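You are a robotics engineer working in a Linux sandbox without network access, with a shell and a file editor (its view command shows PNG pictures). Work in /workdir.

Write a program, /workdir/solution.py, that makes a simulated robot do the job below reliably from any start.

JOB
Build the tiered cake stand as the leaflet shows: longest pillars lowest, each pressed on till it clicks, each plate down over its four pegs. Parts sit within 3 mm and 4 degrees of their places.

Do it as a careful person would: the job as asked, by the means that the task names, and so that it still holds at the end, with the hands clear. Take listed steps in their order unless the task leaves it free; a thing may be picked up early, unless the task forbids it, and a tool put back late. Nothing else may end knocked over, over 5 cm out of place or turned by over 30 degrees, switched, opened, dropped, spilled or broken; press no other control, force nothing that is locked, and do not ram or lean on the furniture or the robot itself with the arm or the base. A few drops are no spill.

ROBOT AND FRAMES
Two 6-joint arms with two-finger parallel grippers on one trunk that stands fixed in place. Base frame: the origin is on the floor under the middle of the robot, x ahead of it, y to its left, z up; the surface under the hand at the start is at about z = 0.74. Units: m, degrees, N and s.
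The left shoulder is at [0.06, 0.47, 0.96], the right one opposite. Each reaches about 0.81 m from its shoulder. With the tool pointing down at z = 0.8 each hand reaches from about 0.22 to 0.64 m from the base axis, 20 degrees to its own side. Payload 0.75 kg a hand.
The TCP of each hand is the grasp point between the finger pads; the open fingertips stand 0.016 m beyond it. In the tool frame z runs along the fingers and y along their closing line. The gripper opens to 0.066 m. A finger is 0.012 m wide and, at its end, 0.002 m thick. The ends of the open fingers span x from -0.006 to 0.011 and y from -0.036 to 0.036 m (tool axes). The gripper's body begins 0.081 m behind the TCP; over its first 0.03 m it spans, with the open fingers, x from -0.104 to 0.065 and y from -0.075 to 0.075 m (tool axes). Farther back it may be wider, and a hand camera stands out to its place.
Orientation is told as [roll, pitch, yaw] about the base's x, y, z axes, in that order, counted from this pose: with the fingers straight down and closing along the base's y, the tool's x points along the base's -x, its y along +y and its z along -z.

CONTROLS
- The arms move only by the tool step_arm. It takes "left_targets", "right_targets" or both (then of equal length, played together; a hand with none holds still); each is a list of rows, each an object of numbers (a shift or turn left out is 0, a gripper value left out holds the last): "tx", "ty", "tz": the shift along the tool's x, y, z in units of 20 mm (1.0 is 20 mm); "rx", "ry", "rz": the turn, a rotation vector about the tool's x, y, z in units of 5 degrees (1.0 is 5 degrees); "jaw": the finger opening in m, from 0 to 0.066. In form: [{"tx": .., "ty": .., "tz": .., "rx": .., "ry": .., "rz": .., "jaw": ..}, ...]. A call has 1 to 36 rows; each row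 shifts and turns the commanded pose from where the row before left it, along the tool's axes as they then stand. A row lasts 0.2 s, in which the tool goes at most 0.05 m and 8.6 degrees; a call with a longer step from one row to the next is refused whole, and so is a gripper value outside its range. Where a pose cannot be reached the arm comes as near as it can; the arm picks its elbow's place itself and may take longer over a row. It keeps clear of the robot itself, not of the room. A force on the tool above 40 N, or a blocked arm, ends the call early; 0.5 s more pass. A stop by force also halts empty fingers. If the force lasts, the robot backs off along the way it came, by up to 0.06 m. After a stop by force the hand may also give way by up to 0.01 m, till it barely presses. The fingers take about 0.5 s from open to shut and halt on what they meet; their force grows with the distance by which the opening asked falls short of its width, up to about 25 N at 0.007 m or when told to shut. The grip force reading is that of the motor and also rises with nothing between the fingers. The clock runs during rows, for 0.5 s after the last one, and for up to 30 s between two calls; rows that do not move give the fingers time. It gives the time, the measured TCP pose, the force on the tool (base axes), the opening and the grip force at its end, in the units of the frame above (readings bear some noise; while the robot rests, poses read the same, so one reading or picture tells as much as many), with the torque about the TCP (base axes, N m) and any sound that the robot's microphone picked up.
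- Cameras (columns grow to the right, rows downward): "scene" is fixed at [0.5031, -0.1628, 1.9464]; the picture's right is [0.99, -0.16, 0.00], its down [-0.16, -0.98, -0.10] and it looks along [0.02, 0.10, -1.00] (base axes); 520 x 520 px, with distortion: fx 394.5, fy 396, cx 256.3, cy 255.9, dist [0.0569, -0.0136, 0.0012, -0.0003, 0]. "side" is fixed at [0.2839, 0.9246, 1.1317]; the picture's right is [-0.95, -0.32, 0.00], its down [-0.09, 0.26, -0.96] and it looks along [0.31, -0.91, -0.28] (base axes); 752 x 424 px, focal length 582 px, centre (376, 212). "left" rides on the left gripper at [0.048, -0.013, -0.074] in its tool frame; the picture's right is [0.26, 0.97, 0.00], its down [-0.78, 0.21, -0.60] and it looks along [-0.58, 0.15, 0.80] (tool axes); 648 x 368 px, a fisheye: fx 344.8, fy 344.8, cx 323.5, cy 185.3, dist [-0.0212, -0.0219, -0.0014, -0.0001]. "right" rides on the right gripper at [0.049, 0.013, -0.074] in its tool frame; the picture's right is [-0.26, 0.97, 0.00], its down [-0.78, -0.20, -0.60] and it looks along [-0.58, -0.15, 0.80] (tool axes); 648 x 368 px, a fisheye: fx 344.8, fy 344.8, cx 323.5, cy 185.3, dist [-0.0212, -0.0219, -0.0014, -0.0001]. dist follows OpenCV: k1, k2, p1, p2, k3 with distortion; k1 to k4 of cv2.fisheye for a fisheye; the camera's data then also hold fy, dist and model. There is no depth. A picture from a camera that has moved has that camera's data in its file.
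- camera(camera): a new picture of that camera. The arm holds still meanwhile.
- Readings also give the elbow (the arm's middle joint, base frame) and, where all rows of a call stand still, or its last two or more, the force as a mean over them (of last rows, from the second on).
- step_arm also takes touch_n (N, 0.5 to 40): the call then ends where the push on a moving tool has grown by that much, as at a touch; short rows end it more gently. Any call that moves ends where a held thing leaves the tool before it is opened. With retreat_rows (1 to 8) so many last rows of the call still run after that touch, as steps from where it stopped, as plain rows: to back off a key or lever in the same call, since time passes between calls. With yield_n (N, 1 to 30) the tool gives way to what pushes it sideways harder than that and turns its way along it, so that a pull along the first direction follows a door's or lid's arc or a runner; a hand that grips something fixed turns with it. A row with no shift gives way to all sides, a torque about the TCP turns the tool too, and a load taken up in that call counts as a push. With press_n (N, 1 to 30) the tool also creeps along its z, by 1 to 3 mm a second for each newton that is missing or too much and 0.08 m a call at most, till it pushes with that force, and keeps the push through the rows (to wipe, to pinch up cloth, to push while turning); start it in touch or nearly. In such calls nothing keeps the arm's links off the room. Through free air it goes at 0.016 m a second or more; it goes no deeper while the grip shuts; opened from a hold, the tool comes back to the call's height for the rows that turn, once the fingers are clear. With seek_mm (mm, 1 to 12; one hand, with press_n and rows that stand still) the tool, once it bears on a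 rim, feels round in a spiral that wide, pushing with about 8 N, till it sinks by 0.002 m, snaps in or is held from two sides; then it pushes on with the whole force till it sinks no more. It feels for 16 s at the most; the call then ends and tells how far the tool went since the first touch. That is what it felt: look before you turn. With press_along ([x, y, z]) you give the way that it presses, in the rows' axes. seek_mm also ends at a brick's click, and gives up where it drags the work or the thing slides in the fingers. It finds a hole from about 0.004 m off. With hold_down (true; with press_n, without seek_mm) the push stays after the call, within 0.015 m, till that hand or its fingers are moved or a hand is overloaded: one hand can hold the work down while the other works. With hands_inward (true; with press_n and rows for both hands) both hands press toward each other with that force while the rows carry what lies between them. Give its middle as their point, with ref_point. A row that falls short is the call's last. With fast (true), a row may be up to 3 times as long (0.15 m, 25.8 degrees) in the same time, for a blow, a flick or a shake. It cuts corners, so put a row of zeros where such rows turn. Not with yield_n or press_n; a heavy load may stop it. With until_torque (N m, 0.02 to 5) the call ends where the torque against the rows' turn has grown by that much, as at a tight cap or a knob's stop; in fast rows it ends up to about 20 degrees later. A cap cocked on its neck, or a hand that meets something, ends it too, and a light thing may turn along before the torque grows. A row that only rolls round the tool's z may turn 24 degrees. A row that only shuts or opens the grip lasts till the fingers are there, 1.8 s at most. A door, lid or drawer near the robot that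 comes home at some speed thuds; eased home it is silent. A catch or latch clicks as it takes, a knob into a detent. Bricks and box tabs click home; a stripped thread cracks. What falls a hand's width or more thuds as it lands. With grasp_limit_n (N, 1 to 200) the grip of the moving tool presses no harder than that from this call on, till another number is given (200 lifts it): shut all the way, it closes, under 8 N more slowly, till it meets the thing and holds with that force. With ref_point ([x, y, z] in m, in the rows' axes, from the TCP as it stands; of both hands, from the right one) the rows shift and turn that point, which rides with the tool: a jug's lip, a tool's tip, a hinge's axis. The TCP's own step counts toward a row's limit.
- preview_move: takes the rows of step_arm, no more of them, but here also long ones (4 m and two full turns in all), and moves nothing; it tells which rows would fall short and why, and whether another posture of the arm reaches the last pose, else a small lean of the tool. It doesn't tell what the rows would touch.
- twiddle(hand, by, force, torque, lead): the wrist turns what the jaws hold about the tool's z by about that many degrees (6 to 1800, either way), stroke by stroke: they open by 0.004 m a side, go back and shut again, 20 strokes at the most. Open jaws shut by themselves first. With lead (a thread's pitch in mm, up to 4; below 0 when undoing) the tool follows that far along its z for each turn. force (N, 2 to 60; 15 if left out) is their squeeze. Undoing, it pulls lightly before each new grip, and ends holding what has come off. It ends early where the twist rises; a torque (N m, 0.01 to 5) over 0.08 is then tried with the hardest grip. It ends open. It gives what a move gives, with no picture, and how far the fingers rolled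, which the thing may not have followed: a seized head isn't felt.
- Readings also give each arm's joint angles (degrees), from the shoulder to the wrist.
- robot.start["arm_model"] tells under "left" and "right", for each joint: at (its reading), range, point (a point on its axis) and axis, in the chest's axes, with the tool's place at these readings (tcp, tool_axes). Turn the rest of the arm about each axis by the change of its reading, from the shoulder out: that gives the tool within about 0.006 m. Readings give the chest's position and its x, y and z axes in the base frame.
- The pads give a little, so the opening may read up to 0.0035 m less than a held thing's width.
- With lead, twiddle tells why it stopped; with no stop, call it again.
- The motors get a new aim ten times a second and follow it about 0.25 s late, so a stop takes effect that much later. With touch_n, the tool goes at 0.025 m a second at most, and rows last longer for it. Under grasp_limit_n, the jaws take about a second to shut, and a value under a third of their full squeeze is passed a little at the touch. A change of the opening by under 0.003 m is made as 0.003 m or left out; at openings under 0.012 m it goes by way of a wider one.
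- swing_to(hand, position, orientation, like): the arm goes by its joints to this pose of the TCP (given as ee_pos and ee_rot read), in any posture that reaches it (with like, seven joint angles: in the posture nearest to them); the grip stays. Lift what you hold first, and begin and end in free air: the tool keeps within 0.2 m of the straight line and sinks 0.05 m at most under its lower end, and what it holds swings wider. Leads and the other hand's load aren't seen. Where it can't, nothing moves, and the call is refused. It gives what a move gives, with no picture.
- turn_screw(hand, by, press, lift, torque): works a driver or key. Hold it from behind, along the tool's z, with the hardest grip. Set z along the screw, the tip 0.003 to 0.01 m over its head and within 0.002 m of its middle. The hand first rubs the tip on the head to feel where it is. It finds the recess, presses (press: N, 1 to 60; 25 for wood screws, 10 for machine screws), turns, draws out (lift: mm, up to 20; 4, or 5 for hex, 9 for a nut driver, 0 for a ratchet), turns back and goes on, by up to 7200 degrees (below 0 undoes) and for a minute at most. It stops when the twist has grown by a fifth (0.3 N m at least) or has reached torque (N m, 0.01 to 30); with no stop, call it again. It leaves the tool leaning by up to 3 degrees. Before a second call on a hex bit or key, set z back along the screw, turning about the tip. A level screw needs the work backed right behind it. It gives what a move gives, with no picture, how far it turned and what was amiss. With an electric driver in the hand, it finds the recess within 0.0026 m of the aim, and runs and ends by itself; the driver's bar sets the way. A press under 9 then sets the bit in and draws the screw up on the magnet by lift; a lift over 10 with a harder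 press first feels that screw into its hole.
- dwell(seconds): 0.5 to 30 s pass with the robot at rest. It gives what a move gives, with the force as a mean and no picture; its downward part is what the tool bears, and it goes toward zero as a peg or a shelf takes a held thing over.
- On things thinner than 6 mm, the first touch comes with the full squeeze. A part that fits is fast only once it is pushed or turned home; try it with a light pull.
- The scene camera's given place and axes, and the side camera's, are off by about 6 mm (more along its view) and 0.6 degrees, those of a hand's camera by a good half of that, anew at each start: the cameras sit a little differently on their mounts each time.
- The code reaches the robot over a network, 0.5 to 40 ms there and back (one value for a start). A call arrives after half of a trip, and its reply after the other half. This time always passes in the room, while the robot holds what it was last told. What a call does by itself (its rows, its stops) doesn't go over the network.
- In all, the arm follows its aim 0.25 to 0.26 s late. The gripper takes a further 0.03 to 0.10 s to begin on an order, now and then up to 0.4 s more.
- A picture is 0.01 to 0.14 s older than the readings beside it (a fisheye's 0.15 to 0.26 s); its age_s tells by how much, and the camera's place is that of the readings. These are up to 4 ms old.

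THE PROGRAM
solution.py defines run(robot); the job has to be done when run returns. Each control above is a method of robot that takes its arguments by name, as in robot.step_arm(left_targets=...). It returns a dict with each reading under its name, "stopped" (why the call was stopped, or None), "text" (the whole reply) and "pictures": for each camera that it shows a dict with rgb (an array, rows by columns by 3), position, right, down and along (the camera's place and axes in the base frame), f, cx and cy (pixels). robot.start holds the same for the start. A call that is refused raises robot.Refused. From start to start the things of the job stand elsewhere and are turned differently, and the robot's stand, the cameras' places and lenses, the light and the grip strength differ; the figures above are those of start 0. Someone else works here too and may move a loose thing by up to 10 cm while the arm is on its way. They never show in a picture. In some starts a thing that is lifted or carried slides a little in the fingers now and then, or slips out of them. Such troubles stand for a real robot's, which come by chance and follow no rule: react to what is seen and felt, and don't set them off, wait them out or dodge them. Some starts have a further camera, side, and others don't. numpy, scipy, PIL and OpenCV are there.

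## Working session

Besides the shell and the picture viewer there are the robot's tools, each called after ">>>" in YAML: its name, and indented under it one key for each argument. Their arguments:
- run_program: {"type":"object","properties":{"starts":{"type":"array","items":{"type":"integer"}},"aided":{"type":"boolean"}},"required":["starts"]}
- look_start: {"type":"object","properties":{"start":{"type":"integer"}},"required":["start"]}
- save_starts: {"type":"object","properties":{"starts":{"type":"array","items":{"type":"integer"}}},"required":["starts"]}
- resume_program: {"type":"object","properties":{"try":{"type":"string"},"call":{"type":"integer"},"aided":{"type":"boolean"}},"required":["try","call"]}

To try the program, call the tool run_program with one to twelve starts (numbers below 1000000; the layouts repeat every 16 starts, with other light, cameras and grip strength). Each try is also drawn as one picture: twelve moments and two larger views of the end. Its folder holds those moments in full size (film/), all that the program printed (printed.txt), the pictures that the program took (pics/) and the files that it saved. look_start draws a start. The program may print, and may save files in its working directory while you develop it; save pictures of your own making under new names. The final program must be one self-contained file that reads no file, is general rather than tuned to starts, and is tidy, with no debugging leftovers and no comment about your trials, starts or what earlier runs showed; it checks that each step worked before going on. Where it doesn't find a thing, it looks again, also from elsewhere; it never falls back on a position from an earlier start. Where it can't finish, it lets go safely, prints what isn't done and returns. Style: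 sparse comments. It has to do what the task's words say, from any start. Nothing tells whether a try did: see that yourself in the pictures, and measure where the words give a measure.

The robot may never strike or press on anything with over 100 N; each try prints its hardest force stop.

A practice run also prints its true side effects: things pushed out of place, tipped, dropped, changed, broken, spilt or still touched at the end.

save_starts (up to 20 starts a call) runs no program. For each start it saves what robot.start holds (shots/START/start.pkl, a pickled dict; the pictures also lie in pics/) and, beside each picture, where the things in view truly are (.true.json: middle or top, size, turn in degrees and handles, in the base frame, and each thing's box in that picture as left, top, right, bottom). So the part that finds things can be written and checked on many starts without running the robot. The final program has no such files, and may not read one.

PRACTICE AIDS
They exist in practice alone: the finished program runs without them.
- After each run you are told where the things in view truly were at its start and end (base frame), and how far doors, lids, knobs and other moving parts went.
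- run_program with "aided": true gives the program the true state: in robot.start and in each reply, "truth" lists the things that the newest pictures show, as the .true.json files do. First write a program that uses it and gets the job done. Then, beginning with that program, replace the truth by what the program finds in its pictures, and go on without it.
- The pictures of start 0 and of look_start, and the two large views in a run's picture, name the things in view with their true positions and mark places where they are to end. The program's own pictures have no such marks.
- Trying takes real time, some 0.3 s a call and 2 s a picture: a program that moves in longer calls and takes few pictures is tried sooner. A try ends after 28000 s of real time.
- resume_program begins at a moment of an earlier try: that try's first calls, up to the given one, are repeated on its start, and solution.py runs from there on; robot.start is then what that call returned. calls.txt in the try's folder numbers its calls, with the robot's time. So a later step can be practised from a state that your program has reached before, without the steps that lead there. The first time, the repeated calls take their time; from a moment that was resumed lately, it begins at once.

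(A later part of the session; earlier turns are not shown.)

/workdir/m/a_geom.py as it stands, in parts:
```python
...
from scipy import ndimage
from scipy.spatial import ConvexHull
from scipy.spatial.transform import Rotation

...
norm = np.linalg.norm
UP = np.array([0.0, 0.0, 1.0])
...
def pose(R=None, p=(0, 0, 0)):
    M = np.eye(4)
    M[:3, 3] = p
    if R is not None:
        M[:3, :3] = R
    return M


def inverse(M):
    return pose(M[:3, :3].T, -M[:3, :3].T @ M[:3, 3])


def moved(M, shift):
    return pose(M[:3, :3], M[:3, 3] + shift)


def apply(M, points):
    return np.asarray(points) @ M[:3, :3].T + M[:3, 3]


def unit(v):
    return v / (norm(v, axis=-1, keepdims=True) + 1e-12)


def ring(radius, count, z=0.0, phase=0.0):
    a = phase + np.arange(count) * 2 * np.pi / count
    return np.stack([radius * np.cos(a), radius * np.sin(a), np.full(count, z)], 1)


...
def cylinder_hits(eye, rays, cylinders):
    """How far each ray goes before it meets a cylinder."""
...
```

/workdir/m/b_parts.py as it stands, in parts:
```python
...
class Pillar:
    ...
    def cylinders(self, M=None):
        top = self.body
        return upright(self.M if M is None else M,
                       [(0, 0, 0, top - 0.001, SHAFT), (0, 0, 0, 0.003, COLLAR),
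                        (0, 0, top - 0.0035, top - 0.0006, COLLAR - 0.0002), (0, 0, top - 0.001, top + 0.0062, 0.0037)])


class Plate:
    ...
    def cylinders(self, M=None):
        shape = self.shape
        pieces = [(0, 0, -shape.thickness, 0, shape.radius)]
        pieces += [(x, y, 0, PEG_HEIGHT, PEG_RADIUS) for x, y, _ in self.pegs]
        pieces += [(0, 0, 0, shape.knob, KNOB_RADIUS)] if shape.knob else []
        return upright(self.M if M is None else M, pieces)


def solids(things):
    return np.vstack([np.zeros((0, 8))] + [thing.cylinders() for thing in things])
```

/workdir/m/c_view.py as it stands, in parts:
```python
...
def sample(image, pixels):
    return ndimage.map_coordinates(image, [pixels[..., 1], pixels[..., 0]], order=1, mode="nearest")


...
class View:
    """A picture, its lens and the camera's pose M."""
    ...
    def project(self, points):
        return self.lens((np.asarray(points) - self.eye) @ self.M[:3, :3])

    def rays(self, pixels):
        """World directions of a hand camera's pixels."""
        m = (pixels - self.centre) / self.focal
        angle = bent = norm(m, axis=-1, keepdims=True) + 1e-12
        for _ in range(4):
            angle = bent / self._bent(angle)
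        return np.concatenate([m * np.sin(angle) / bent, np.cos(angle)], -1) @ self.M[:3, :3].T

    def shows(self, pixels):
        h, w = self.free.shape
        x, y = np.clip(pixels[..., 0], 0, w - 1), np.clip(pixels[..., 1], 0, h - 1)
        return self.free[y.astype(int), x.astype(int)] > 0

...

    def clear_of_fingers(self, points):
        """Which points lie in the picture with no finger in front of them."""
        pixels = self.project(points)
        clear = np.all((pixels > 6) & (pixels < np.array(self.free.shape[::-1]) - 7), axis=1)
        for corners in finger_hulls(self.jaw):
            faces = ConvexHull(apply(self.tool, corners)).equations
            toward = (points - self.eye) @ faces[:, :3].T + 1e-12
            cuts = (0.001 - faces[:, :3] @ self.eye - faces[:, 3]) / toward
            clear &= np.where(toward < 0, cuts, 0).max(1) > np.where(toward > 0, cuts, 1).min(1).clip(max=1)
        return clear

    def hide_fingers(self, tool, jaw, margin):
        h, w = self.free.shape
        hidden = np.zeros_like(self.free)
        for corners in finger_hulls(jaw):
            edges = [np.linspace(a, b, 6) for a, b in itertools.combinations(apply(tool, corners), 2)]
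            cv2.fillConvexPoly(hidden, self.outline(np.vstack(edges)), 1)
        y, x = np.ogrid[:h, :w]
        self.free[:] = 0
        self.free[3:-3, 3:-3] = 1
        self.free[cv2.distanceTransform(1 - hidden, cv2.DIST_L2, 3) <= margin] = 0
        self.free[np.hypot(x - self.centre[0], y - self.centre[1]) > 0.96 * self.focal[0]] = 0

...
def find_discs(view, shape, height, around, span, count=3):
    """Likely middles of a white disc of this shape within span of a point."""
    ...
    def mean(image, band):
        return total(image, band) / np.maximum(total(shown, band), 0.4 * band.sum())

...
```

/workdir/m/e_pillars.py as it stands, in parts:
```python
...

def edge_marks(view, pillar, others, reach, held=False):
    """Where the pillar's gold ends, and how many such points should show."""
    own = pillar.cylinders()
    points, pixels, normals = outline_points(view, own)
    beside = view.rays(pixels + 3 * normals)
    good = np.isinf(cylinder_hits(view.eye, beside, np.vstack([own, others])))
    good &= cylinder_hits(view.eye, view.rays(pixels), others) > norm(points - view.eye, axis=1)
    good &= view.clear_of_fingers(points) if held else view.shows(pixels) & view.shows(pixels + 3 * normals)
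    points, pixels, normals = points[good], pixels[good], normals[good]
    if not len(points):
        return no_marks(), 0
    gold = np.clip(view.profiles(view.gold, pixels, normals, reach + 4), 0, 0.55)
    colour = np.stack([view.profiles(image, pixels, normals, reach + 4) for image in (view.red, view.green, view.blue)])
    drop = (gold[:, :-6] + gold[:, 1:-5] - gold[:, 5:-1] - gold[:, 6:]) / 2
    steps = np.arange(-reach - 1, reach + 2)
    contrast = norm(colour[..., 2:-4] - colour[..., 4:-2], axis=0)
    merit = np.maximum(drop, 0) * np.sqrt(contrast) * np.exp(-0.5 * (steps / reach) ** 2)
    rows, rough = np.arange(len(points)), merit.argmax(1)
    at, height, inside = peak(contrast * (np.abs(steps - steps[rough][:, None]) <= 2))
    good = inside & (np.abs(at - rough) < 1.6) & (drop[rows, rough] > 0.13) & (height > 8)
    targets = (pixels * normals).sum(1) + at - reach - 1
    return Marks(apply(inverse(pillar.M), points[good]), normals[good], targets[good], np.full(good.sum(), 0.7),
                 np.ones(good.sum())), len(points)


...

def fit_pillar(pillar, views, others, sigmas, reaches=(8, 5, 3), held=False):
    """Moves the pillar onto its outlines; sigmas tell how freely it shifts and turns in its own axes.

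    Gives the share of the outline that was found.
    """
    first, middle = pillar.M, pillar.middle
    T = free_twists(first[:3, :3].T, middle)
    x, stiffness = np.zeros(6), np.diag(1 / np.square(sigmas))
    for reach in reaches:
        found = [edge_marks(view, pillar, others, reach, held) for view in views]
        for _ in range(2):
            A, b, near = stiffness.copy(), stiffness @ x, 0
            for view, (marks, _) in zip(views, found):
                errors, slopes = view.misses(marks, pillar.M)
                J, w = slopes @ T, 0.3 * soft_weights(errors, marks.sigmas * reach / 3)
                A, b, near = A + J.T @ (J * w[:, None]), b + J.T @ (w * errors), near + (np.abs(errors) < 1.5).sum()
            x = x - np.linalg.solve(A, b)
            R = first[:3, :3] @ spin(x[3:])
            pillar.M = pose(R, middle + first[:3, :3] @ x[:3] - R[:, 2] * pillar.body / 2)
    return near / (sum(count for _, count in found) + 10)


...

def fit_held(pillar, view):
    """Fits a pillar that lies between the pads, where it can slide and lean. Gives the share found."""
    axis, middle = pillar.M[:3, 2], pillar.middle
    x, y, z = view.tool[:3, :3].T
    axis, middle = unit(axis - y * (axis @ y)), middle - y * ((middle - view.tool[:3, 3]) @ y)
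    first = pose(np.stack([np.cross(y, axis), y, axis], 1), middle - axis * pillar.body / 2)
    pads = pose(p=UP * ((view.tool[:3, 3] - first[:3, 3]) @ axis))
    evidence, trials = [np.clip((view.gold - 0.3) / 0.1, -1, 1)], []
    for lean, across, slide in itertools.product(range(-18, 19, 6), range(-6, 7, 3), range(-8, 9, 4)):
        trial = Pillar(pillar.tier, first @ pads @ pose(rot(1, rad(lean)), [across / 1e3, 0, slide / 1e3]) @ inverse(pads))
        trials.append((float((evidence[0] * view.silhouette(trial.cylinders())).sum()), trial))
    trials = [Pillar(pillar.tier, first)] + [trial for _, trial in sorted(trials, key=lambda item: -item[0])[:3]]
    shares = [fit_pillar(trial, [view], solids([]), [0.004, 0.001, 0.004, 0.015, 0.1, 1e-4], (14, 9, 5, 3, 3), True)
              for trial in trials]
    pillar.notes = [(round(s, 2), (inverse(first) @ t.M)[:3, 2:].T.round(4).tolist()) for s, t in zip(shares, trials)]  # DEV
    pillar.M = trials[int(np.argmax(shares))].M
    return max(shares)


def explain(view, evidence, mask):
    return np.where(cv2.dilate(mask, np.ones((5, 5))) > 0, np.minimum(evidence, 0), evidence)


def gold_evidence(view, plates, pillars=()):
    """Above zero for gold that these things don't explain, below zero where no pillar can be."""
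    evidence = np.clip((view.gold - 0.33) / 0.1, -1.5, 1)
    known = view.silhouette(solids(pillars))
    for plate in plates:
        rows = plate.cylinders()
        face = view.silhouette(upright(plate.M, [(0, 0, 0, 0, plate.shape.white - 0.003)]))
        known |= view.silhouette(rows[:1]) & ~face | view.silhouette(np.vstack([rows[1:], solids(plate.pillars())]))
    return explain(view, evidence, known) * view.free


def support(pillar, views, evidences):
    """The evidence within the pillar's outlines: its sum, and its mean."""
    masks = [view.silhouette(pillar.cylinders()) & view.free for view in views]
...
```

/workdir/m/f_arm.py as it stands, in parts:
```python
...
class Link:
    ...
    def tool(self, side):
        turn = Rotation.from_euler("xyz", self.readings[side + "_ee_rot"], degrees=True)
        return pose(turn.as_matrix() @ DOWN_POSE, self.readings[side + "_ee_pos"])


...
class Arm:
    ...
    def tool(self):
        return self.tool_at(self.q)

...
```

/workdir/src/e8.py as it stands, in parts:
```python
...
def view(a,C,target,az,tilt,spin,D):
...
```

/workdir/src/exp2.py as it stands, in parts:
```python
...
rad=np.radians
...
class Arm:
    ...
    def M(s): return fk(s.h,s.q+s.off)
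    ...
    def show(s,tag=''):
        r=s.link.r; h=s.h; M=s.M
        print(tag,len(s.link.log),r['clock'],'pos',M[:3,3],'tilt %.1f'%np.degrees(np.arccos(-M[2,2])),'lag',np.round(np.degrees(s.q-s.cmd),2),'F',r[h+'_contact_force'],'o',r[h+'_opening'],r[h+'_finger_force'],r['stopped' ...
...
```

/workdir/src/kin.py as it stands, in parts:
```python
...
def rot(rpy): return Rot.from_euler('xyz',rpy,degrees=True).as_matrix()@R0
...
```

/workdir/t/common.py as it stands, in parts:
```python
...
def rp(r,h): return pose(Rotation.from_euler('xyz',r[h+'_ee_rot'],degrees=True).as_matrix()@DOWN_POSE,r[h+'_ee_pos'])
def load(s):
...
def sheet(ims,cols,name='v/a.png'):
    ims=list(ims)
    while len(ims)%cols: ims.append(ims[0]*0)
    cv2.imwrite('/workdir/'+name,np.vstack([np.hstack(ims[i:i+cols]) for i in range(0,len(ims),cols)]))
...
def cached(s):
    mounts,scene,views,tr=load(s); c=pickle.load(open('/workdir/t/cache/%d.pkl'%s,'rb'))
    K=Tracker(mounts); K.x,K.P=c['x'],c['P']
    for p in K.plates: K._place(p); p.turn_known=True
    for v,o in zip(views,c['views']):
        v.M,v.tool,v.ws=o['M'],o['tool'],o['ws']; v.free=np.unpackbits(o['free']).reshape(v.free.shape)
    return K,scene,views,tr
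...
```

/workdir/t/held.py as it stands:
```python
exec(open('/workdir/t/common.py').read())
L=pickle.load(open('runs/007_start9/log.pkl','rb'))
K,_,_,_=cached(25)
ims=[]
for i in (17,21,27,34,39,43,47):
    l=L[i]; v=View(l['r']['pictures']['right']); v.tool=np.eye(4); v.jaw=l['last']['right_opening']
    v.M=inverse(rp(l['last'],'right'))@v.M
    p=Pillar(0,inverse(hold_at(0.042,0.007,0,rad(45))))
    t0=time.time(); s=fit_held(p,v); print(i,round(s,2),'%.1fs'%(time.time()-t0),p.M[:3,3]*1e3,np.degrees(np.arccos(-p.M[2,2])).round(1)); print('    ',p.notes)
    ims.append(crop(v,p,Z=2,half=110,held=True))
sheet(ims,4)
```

View /workdir/v/a.png

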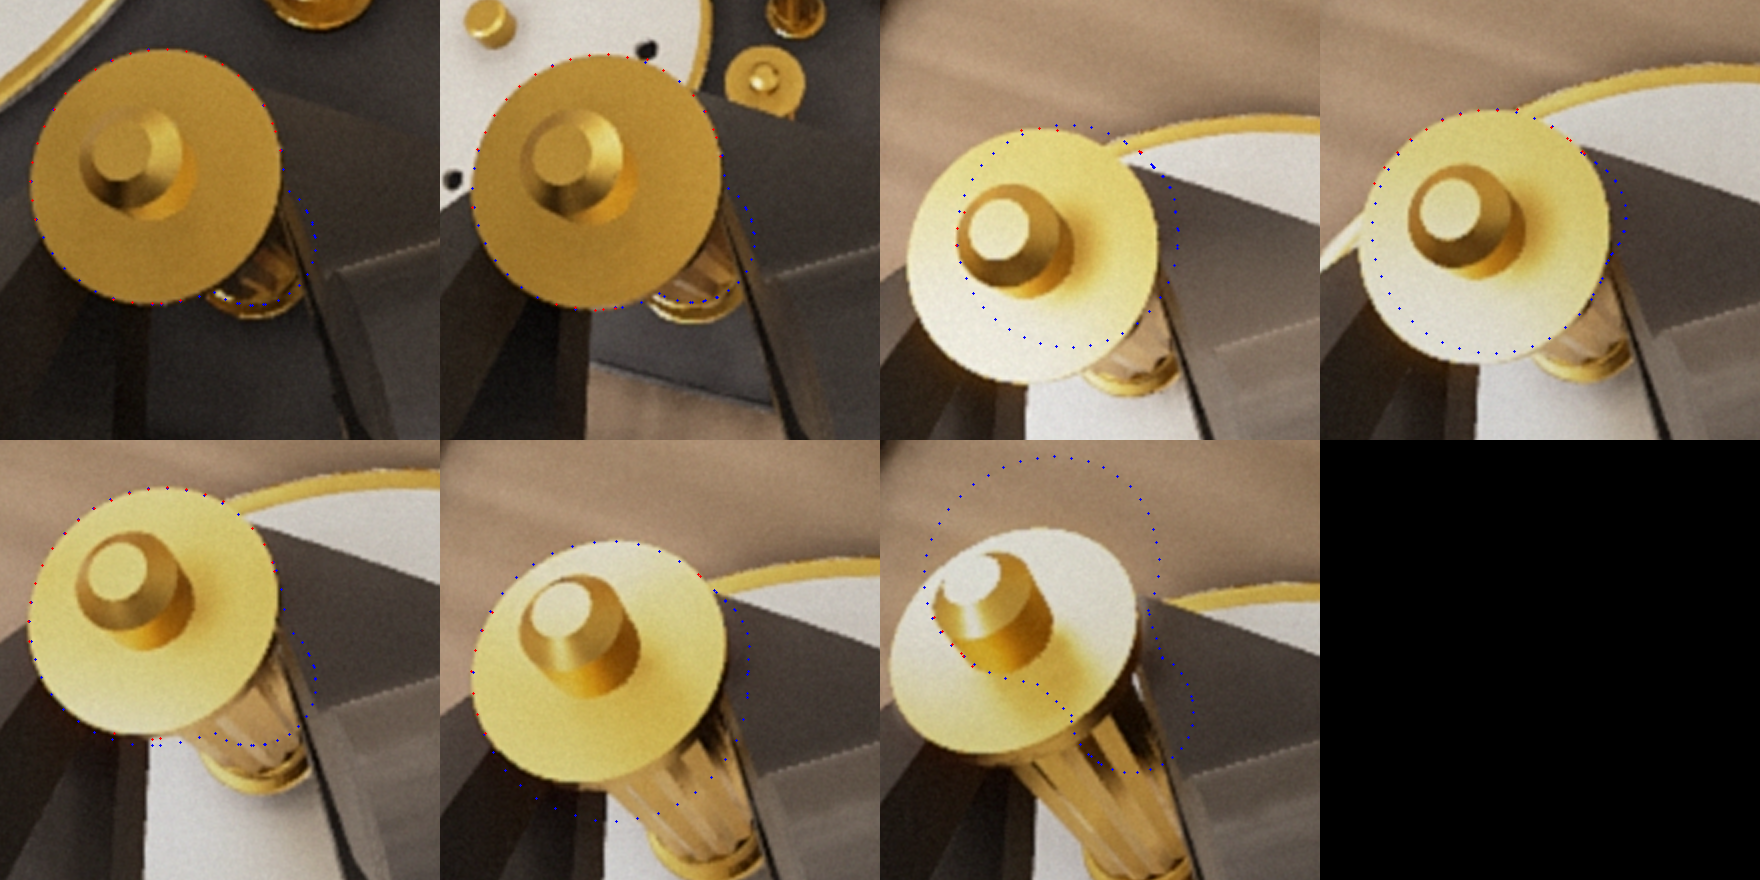

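```bash
cd /workdir; python3 - <<'E'
s=open('/workdir/m/e_pillars.py').read()
a=s.index('def fit_held'); b=s.index('def explain(view')
s=s[:a]+'''def fit_held(pillar, view):
    """Fits a pillar that has slid and turned between the pads: first its top, then its foot."""
    y, body = view.tool[:3, 1], pillar.body
    axis, top = unit(pillar.M[:3, 2] - y * (pillar.M[:3, 2] @ y)), apply(pillar.M, UP * body)
    head = pose(np.stack([np.cross(y, axis), y, axis], 1), top - y * ((top - view.tool[:3, 3]) @ y))

    def rims(leans, shifts, circle):
        points = np.array([circle @ rot(1, lean).T for lean in leans])[:, None] + shifts[:, None]
        return apply(head, points)

    leans = rad(np.arange(-20, 21, 5))
    shifts = np.array(list(itertools.product(range(-14, 15), [0], range(-12, 13, 2)))) / 1000
    inner, outer = (view.project(rims(leans, shifts, ring(COLLAR + step, 28))) for step in (-0.001, 0.001))
    contrast = norm([sample(image, inner) - sample(image, outer) for image in (view.red, view.green, view.blue)], axis=0)
    golden = np.clip(sample(view.red, inner) - sample(view.blue, inner), 0, 60) / 60
    score = (np.minimum(contrast, 45) * (0.5 + golden) * (sample(view.green, inner) > 50)).mean(-1)
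    lean, shift = np.unravel_index(score.argmax(), score.shape)
    pillar.M = head @ pose(rot(1, leans[lean]), shifts[shift]) @ pose(p=-body * UP)
    fit_pillar(pillar, [view], solids([]), [0.002, 0.001, 0.002, 0.003, 0.02, 1e-4], (8, 4), (body - 0.01, 1))
    pillar.notes = [np.degrees(leans[lean]), shifts[shift], round(score.max())]  # DEV

    head[:3, 3] = apply(pillar.M, UP * body)
    leans, still = rad(np.arange(-24, 24.1, 0.4)), np.zeros((1, 3))
    eye = apply(inverse(head), view.eye)
    arc = ring(1, 36, phase=np.arctan2(eye[1], eye[0]))[np.arange(-9, 10)]
    inner, outer = (rims(leans, still, arc * (COLLAR + step) - body * UP).reshape(-1, 3) for step in (-0.0008, 0.0008))
    shown = view.clear_of_fingers(outer) & np.isinf(cylinder_hits(view.eye, unit(inner - view.eye), pillar.cylinders()[2:3]))
    gold = np.clip(sample(view.gold, view.project(inner)), 0, 0.5) - np.clip(sample(view.gold, view.project(outer)), 0, 0.5)
    score = (gold * shown).reshape(len(leans), -1).sum(1) / (shown.reshape(len(leans), -1).sum(1) + 4)
    lean = leans[np.argmax(score + 0.1 * np.exp(-(leans / rad(10)) ** 2))]
    pillar.M = head @ pose(rot(1, lean)) @ pose(p=-body * UP)
    pillar.notes += [np.degrees(lean).round(1), score.max().round(2)]  # DEV
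    return fit_pillar(pillar, [view], solids([]), [0.002, 0.001, 0.002, 0.01, 0.03, 1e-4], (5, 3, 3), (-1, 1))


'''+s[b:]
s=s.replace('''def edge_marks(view, pillar, others, reach, held=False):
    """Where the pillar's gold ends, and how many such points should show."""''','''def edge_marks(view, pillar, others, reach, held=None):
    """Where the pillar's gold ends, and how many such points should show.

    For a pillar in the hand, held is the stretch of its axis to use; its top face may glare white.
    """''')
s=s.replace('''    good &= view.clear_of_fingers(points) if held else view.shows(pixels) & view.shows(pixels + 3 * normals)
    points, pixels, normals = points[good], pixels[good], normals[good]
''','''    heights = (points - pillar.M[:3, 3]) @ pillar.M[:3, 2]
    if held:
        good &= view.clear_of_fingers(points) & (heights > held[0]) & (heights < held[1])
    else:
        good &= view.shows(pixels) & view.shows(pixels + 3 * normals)
    points, pixels, normals, heights = points[good], pixels[good], normals[good], heights[good]
''')
s=s.replace('''    steps = np.arange(-reach - 1, reach + 2)
''','''    if held:
        drop[heights > pillar.body - 0.002] = 0.3
    steps = np.arange(-reach - 1, reach + 2)
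''')
s=s.replace("reaches=(8, 5, 3), held=False):","reaches=(8, 5, 3), held=None):")
open('/workdir/m/e_pillars.py','w').write(s)
E
sed -i 's/held=True/held=(-1,1)/' t/held.py; python3 t/held.py
```

```text
17 0.74 0.1s [-31.723  -0.998  30.615] 44.9
     [np.float64(-10.0), array([0.009, 0.   , 0.002]), 66, np.float64(-0.0), np.float64(0.01)]
21 0.7 0.1s [-32.117  -0.981  30.553] 44.9
     [np.float64(-10.0), array([0.009, 0.   , 0.002]), 63, np.float64(-0.0), np.float64(0.04)]
27 0.66 0.1s [-32.511  -1.066  29.677] 45.1
     [np.float64(5.0), array([0.01 , 0.   , 0.002]), 55, np.float64(-0.0), np.float64(0.06)]
34 0.63 0.1s [-32.661  -1.01   30.094] 45.1
     [np.float64(-10.0), array([0.01 , 0.   , 0.004]), 55, np.float64(-0.0), np.float64(0.0)]
39 0.49 0.1s [-33.136  -1.205  29.742] 45.9
     [np.float64(-14.999999999999998), array([0.009, 0.   , 0.004]), 61, np.float64(-0.0), np.float64(0.06)]
43 0.37 0.1s [-30.816  -1.211  30.344] 45.2
     [np.float64(-20.0), array([0.008, 0.   , 0.004]), 63, np.float64(-0.0), np.float64(0.06)]
47 0.21 0.1s [-28.871  -1.75   30.878] 45.1
     [np.float64(-20.0), array([0.006, 0.   , 0.006]), 41, np.float64(-0.0), np.float64(0.0)]
```

View /workdir/v/a.png

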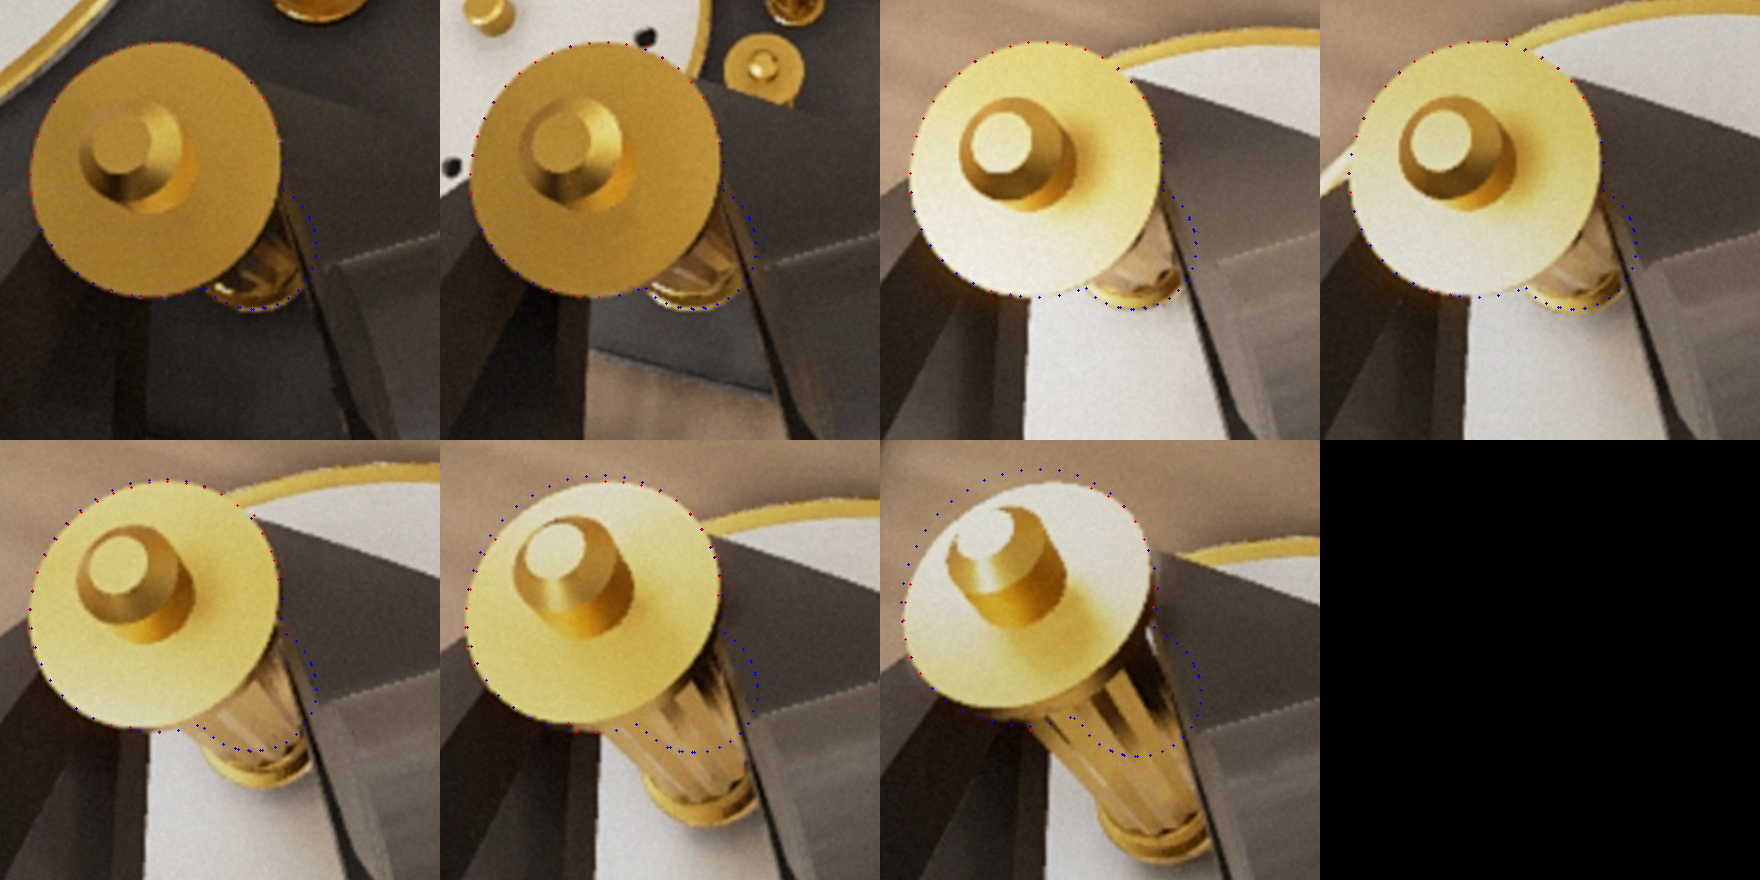

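```bash
cd /workdir; cat > t/held2.py <<'E'
exec(open('/workdir/t/common.py').read())
L=pickle.load(open('runs/007_start9/log.pkl','rb'))
ims=[]
for i in (27,43):
    l=L[i]; v=View(l['r']['pictures']['right']); v.tool=np.eye(4); v.jaw=l['last']['right_opening']
    v.M=inverse(rp(l['last'],'right'))@v.M; print(v.M)
    px=np.stack(np.meshgrid(np.arange(200,440.),np.arange(60,300.)),-1).reshape(-1,2)
    c=v.clear_of_fingers(v.eye+0.13*v.rays(px)).reshape(240,240)
    im=v.rgb[60:300,200:440,::-1].copy(); im2=im.copy(); im2[~c]=im2[~c]//2+np.array([100,0,0],np.uint8)
    g=np.clip(v.gold[60:300,200:440]*400,0,255).astype(np.uint8)
    ims+=[cv2.resize(x,None,fx=2,fy=2) for x in (im2,np.dstack([g]*3))]
sheet(ims,4)
E
python3 t/held2.py
```

```text
[[-0.255 -0.775 -0.579  0.049]
 [ 0.967 -0.204 -0.153  0.013]
 [ 0.    -0.599  0.801 -0.075]
 [ 0.     0.     0.     1.   ]]
[[-0.256 -0.775 -0.578  0.049]
 [ 0.967 -0.206 -0.152  0.013]
 [-0.001 -0.598  0.802 -0.074]
 [ 0.     0.     0.     1.   ]]
```

View /workdir/v/a.png

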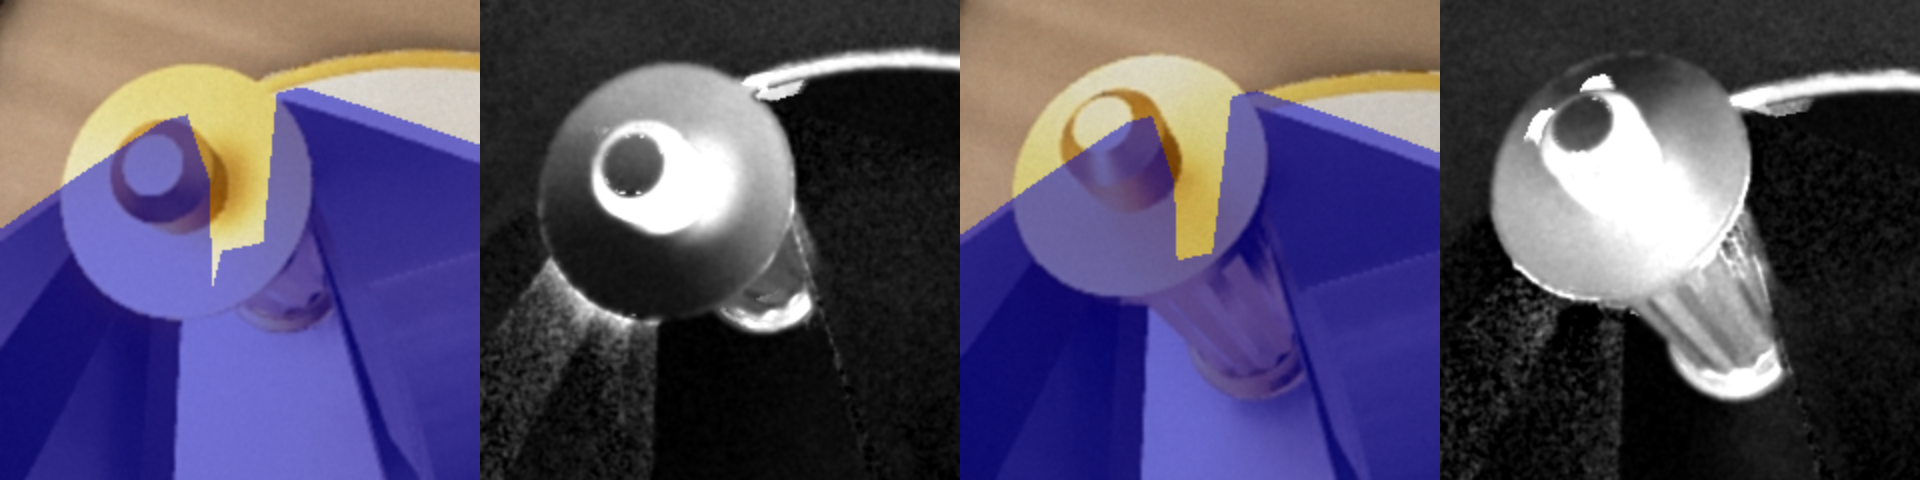

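```bash
cd /workdir; python3 - <<'E'
s=open('/workdir/m/e_pillars.py').read()
a=s.index('def fit_held'); b=s.index('def explain(view')
s=s[:a]+'''def fit_held(pillar, view):
    """Fits a pillar that may have slid and turned between the pads: first its top, then its foot."""
    y, body = view.tool[:3, 1], pillar.body
    axis, top = unit(pillar.M[:3, 2] - y * (pillar.M[:3, 2] @ y)), apply(pillar.M, UP * body)
    head = pose(np.stack([np.cross(y, axis), y, axis], 1), top - y * ((top - view.tool[:3, 3]) @ y))

    def pixels(circle, leans, shifts):
        return view.project(apply(head, np.array([circle @ rot(1, lean).T for lean in leans])[:, None] + shifts[:, None]))

    shifts = np.array(list(itertools.product(range(-16, 17), [0], range(-12, 13, 2)))) / 1000
    inner, outer = (pixels(ring(COLLAR + step, 28), rad(np.arange(-20, 21, 5)), shifts) for step in (-0.001, 0.001))
    contrast = norm([sample(image, inner) - sample(image, outer) for image in (view.red, view.green, view.blue)], axis=0)
    golden = np.clip(sample(view.red, inner) - sample(view.blue, inner), 0, 60) / 60
    head = head @ pose(p=shifts[(np.minimum(contrast, 45) * (0.5 + golden)).mean(-1).max(0).argmax()])

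    leans = rad(np.arange(-24, 24.1, 0.4))
    arc = ring(1, 48)[np.arange(-7, 8)] * np.sign(apply(inverse(head), view.eye)[0])
    inner, outer = (np.clip(sample(view.gold, pixels(arc * (COLLAR + step) - body * UP, leans, np.zeros((1, 3)))), 0, 0.5)
                    for step in (-0.001, 0.001))
    score = (inner - 1.5 * outer).mean(-1)[:, 0] + 0.05 * np.exp(-(leans / rad(10)) ** 2)
    pillar.M = head @ pose(rot(1, leans[score.argmax()])) @ pose(p=-body * UP)
    pillar.notes = [np.degrees(leans[score.argmax()]).round(1), score.max().round(2)]  # DEV
    return fit_pillar(pillar, [view], solids([]), [0.002, 0.001, 0.002, 0.01, 0.03, 1e-4], (8, 5, 3, 3), True)


'''+s[b:]
s=s.replace('''def edge_marks(view, pillar, others, reach, held=None):
    """Where the pillar's gold ends, and how many such points should show.

    For a pillar in the hand, held is the stretch of its axis to use; its top face may glare white.
    """''','''def edge_marks(view, pillar, others, reach, held=False):
    """Where the pillar's gold ends, and how many such points should show.

    Of a held pillar there show the top, which may glare white, and an arc of the foot.
    """''')
s=s.replace('''    heights = (points - pillar.M[:3, 3]) @ pillar.M[:3, 2]
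    if held:
        good &= view.clear_of_fingers(points) & (heights > held[0]) & (heights < held[1])
''','''    across, _, heights = apply(inverse(pillar.M), points).T
    if held:
        good &= (heights > pillar.body - 0.005) | (np.abs(across) > 0.6 * COLLAR) & (heights < 0.004)
''')
s=s.replace("reaches=(8, 5, 3), held=None):","reaches=(8, 5, 3), held=False):")
open('/workdir/m/e_pillars.py','w').write(s)
s=open('/workdir/m/c_view.py').read()
a=s.index('    def clear_of_fingers'); b=s.index('    def hide_fingers')
open('/workdir/m/c_view.py','w').write(s[:a]+s[b:])
s=open('/workdir/m/a_geom.py').read().replace('from scipy.spatial import ConvexHull\n','')
open('/workdir/m/a_geom.py','w').write(s)
E
sed -i 's/held=(-1,1)/held=True/' t/held.py; python3 t/held.py
```

```text
17 0.8 0.1s [-32.189  -1.016  30.156] 45.4
     [np.float64(-0.4), np.float64(0.37)]
21 0.75 0.1s [-32.527  -1.086  30.173] 45.4
     [np.float64(-0.0), np.float64(0.37)]
27 0.7 0.0s [-32.779  -1.3    29.409] 45.4
     [np.float64(0.4), np.float64(0.35)]
34 0.66 0.1s [-33.161  -0.891  29.577] 45.7
     [np.float64(-0.4), np.float64(0.41)]
39 0.69 0.0s [-37.492  -1.523  24.076] 51.6
     [np.float64(-6.4), np.float64(0.38)]
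43 0.66 0.0s [-39.549  -1.444  18.778] 56.7
     [np.float64(-11.2), np.float64(0.31)]
47 0.63 0.0s [-41.285  -0.753  14.097] 61.8
     [np.float64(-16.0), np.float64(0.35)]
```

View /workdir/v/a.png

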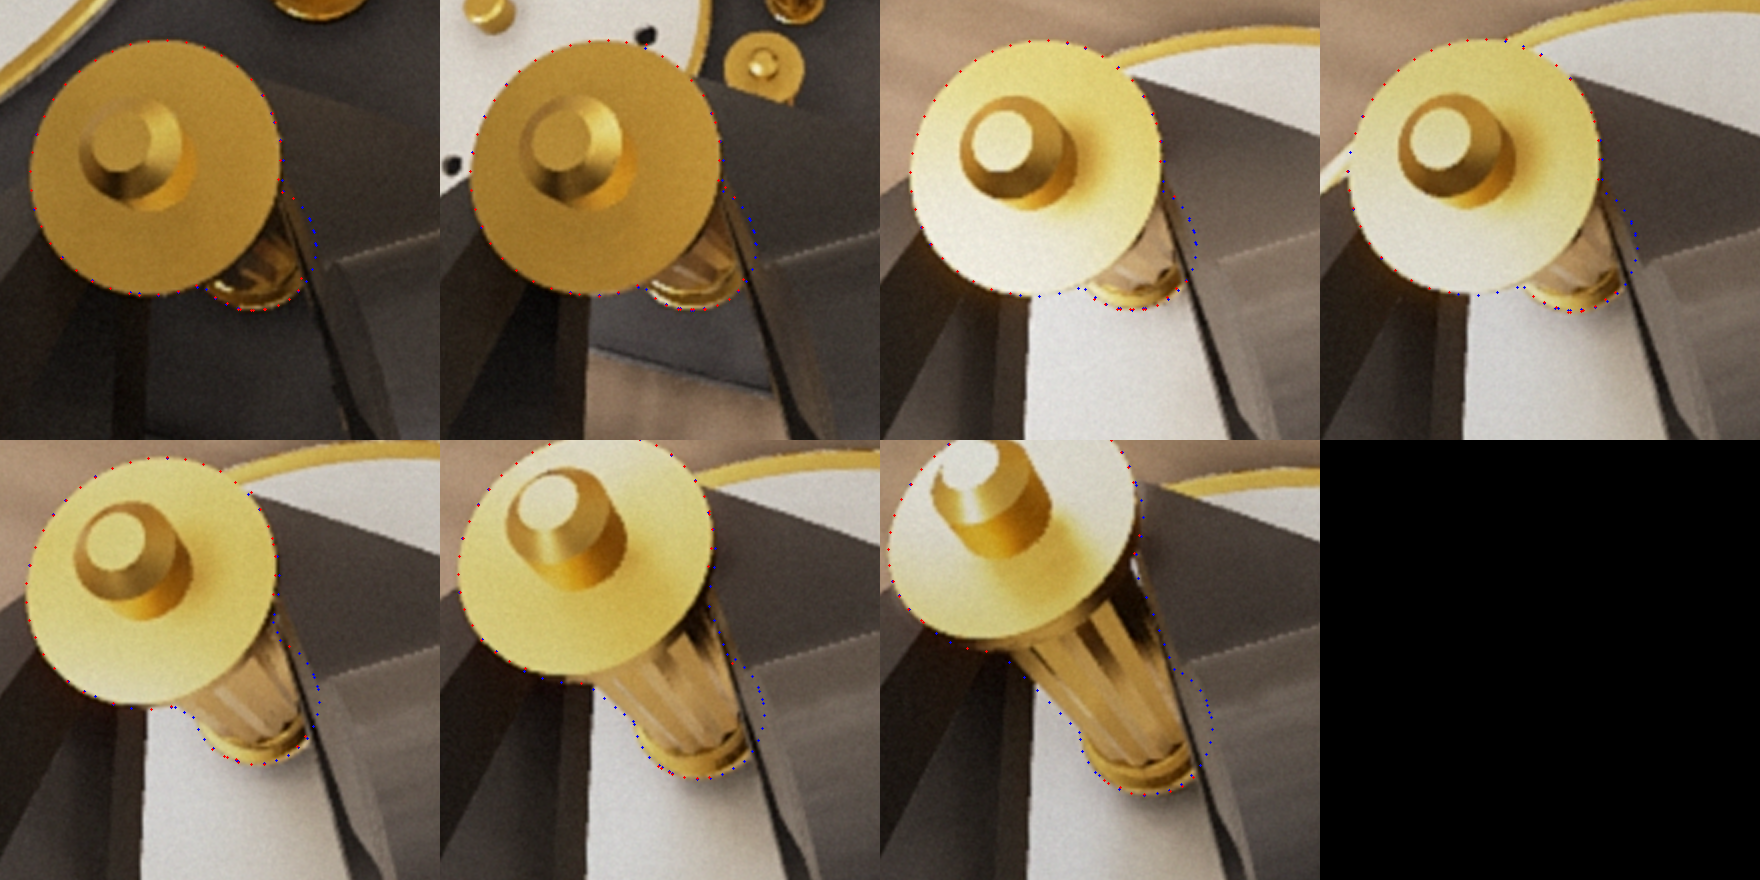

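```bash
cd /workdir; cat > m/g_table.py <<'E'


# ---------------------------------------------------------------- the table

class Table:
    """A map of the table from the scene camera: how far each spot is from trays, edges and bare wood."""
    STEP = 0.005
    GRID = np.stack(np.broadcast_arrays(np.arange(0.1, 0.95, STEP)[:, None], np.arange(-0.9, 0.9, STEP), TABLE), -1)

    def __init__(self, scene, plates):
        pixels = scene.project(self.GRID)
        red, green, blue = (np.log(sample(cv2.medianBlur(image, 3), pixels) + 6)
                            for image in (scene.red, scene.green, scene.blue))
        hue = 1.6 * green - blue - 0.6 * red
        from_base = norm(self.GRID - plates[0].M[:3, 3] * [1, 1, 0] - TABLE * UP, axis=-1)
        beside = (from_base > 0.135) & (from_base < 0.16)
        usual = np.percentile(hue[beside], 65)
        wood = (np.abs(hue - usual) < 0.075) & (green > np.percentile(green[beside], 65) - 0.55) & scene.shows(pixels)
        wood = ndimage.binary_opening(wood | (from_base < 0.132), np.ones((3, 3)))
        labels, _ = ndimage.label(wood)
        wood = labels == labels.flat[from_base.argmin()]
        top = np.zeros(wood.shape, np.uint8)
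        cv2.fillConvexPoly(top, cv2.convexHull(np.argwhere(wood)[:, ::-1].astype(np.int32)), 1)
        holes, _ = ndimage.label(~wood)
        wood |= np.bincount(holes.ravel())[holes] < 150
        self.dev = hue - usual  # DEV
        self.on_table, self.on_wood, self.off_wood = (
            self.STEP * ndimage.distance_transform_edt(mask) for mask in (top, wood, ~wood))

    def at(self, chart, points):
        return sample(chart, ((np.asarray(points)[..., :2] - self.GRID[0, 0, :2]) / self.STEP)[..., ::-1])
E
cat > t/top.py <<'E'
exec(open('/workdir/t/common.py').read())
ims=[]
for s in range(16,32):
    K,scene,views,tr=cached(s)
    sh=np.mean([(p.M[:3,3]-find_discs(scene,p.shape,p.M[2,3],[0.55,0],0.6)[0][1]) for p in K.plates],0); scene.M=moved(scene.M,sh)
    T=Table(scene,K.plates); px=scene.project(T.GRID); im=cv2.remap(scene.rgb[...,::-1].copy(),px.astype(np.float32),None,cv2.INTER_LINEAR)
    im[(T.on_wood>0)&(T.on_wood<0.006)]=(0,0,255); im[(T.on_table>0)&(T.on_table<0.006)]=(255,0,0)
    im=cv2.resize(im[::-1,::-1],None,fx=1.3,fy=1.3); cv2.putText(im,str(s%16),(5,20),0,0.7,(0,0,255),2); ims.append(im)
sheet(ims,4)
E
python3 t/top.py
```

```text
(no output)
```

View /workdir/v/a.png

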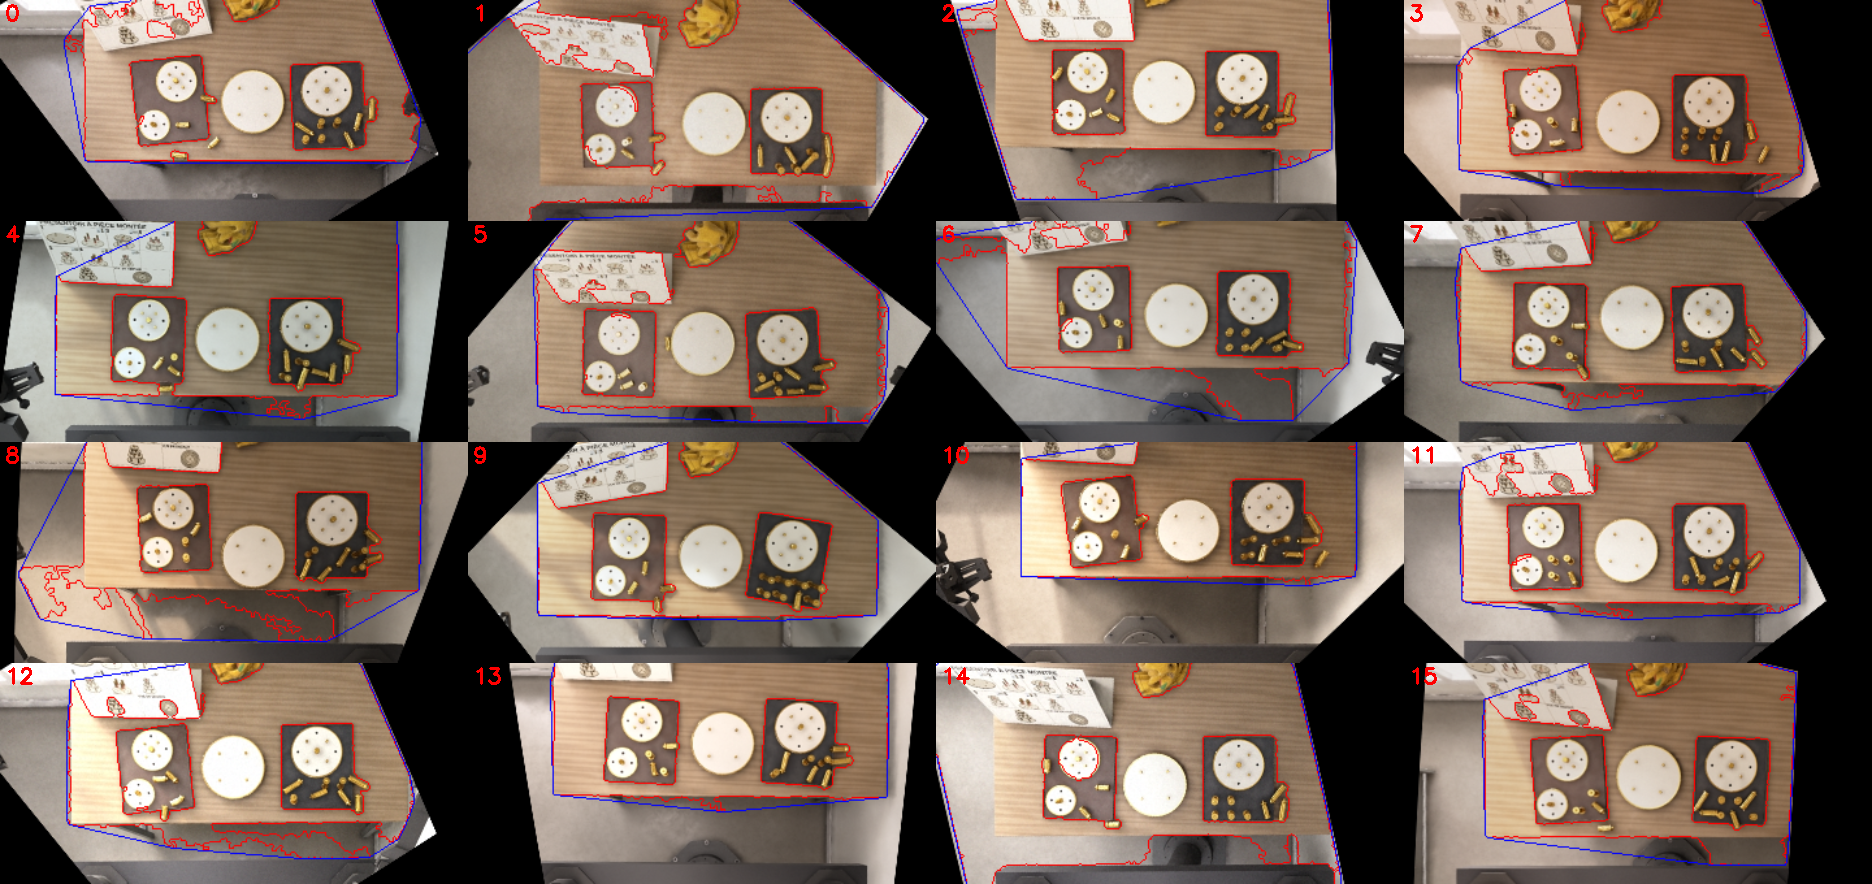

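```bash
cd /workdir; cat > m/g_table.py <<'E'


# ---------------------------------------------------------------- the table

class Table:
    """A map from the scene camera of how far each spot lies inside the table, on bare wood and on a tray."""
    STEP = 0.005
    XS, YS = np.arange(0.1, 0.95, STEP), np.arange(-0.9, 0.9, STEP)
    GRID = np.stack(np.broadcast_arrays(XS[:, None], YS, TABLE), -1)

    def __init__(self, scene, base):
        pixels = scene.project(self.GRID)
        red, green, blue = (np.log(sample(cv2.medianBlur(image, 3), pixels) + 6)
                            for image in (scene.red, scene.green, scene.blue))
        hue = 1.6 * green - blue - 0.6 * red
        x, y = self.XS - base[0], self.YS - base[1]
        from_base = np.hypot(x[:, None], y)
        hue -= np.percentile(hue[(from_base > 0.135) & (from_base < 0.16)], 65)

        def edge(strip, places, allowed):
            rise = ndimage.gaussian_filter1d(np.percentile(np.clip(strip, -0.2, 0.03), 60, axis=1), 1.5, order=1)
            return places[allowed][(-np.sign(places) * rise)[allowed].argmax()]

        front = edge(hue[:, np.abs(y) < 0.5], x, (x < -0.08) & (x > -0.4))
        strip = hue[(x > front + 0.02) & (x < front + 0.3)].T
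        right, left = (edge(strip, y, (np.abs(way * y - 0.65) < 0.14) & (np.abs(self.YS) < 0.85)) for way in (-1, 1))
        top = (x[:, None] > front) & (y > right) & (y < left)
        wood = ndimage.binary_opening((np.abs(hue) < 0.075) | (from_base < 0.132), np.ones((3, 3)))
        for kind in (False, True):
            patches, _ = ndimage.label(wood == kind)
            wood ^= np.bincount(patches.ravel())[patches] < 200 * (patches > 0)
        self.inside, self.on_wood, self.on_tray = (
            self.STEP * ndimage.distance_transform_edt(mask) for mask in (top, wood | ~top, ~wood & top))

    def at(self, chart, points):
        return sample(chart, ((np.asarray(points)[..., :2] - self.GRID[0, 0, :2]) / self.STEP)[..., ::-1])
E
sed -i 's/Table(scene,K.plates)/Table(scene,K.plates[0].M[:3,3])/; s/on_table/inside/g' t/top.py; python3 t/top.py
```

```text
(no output)
```

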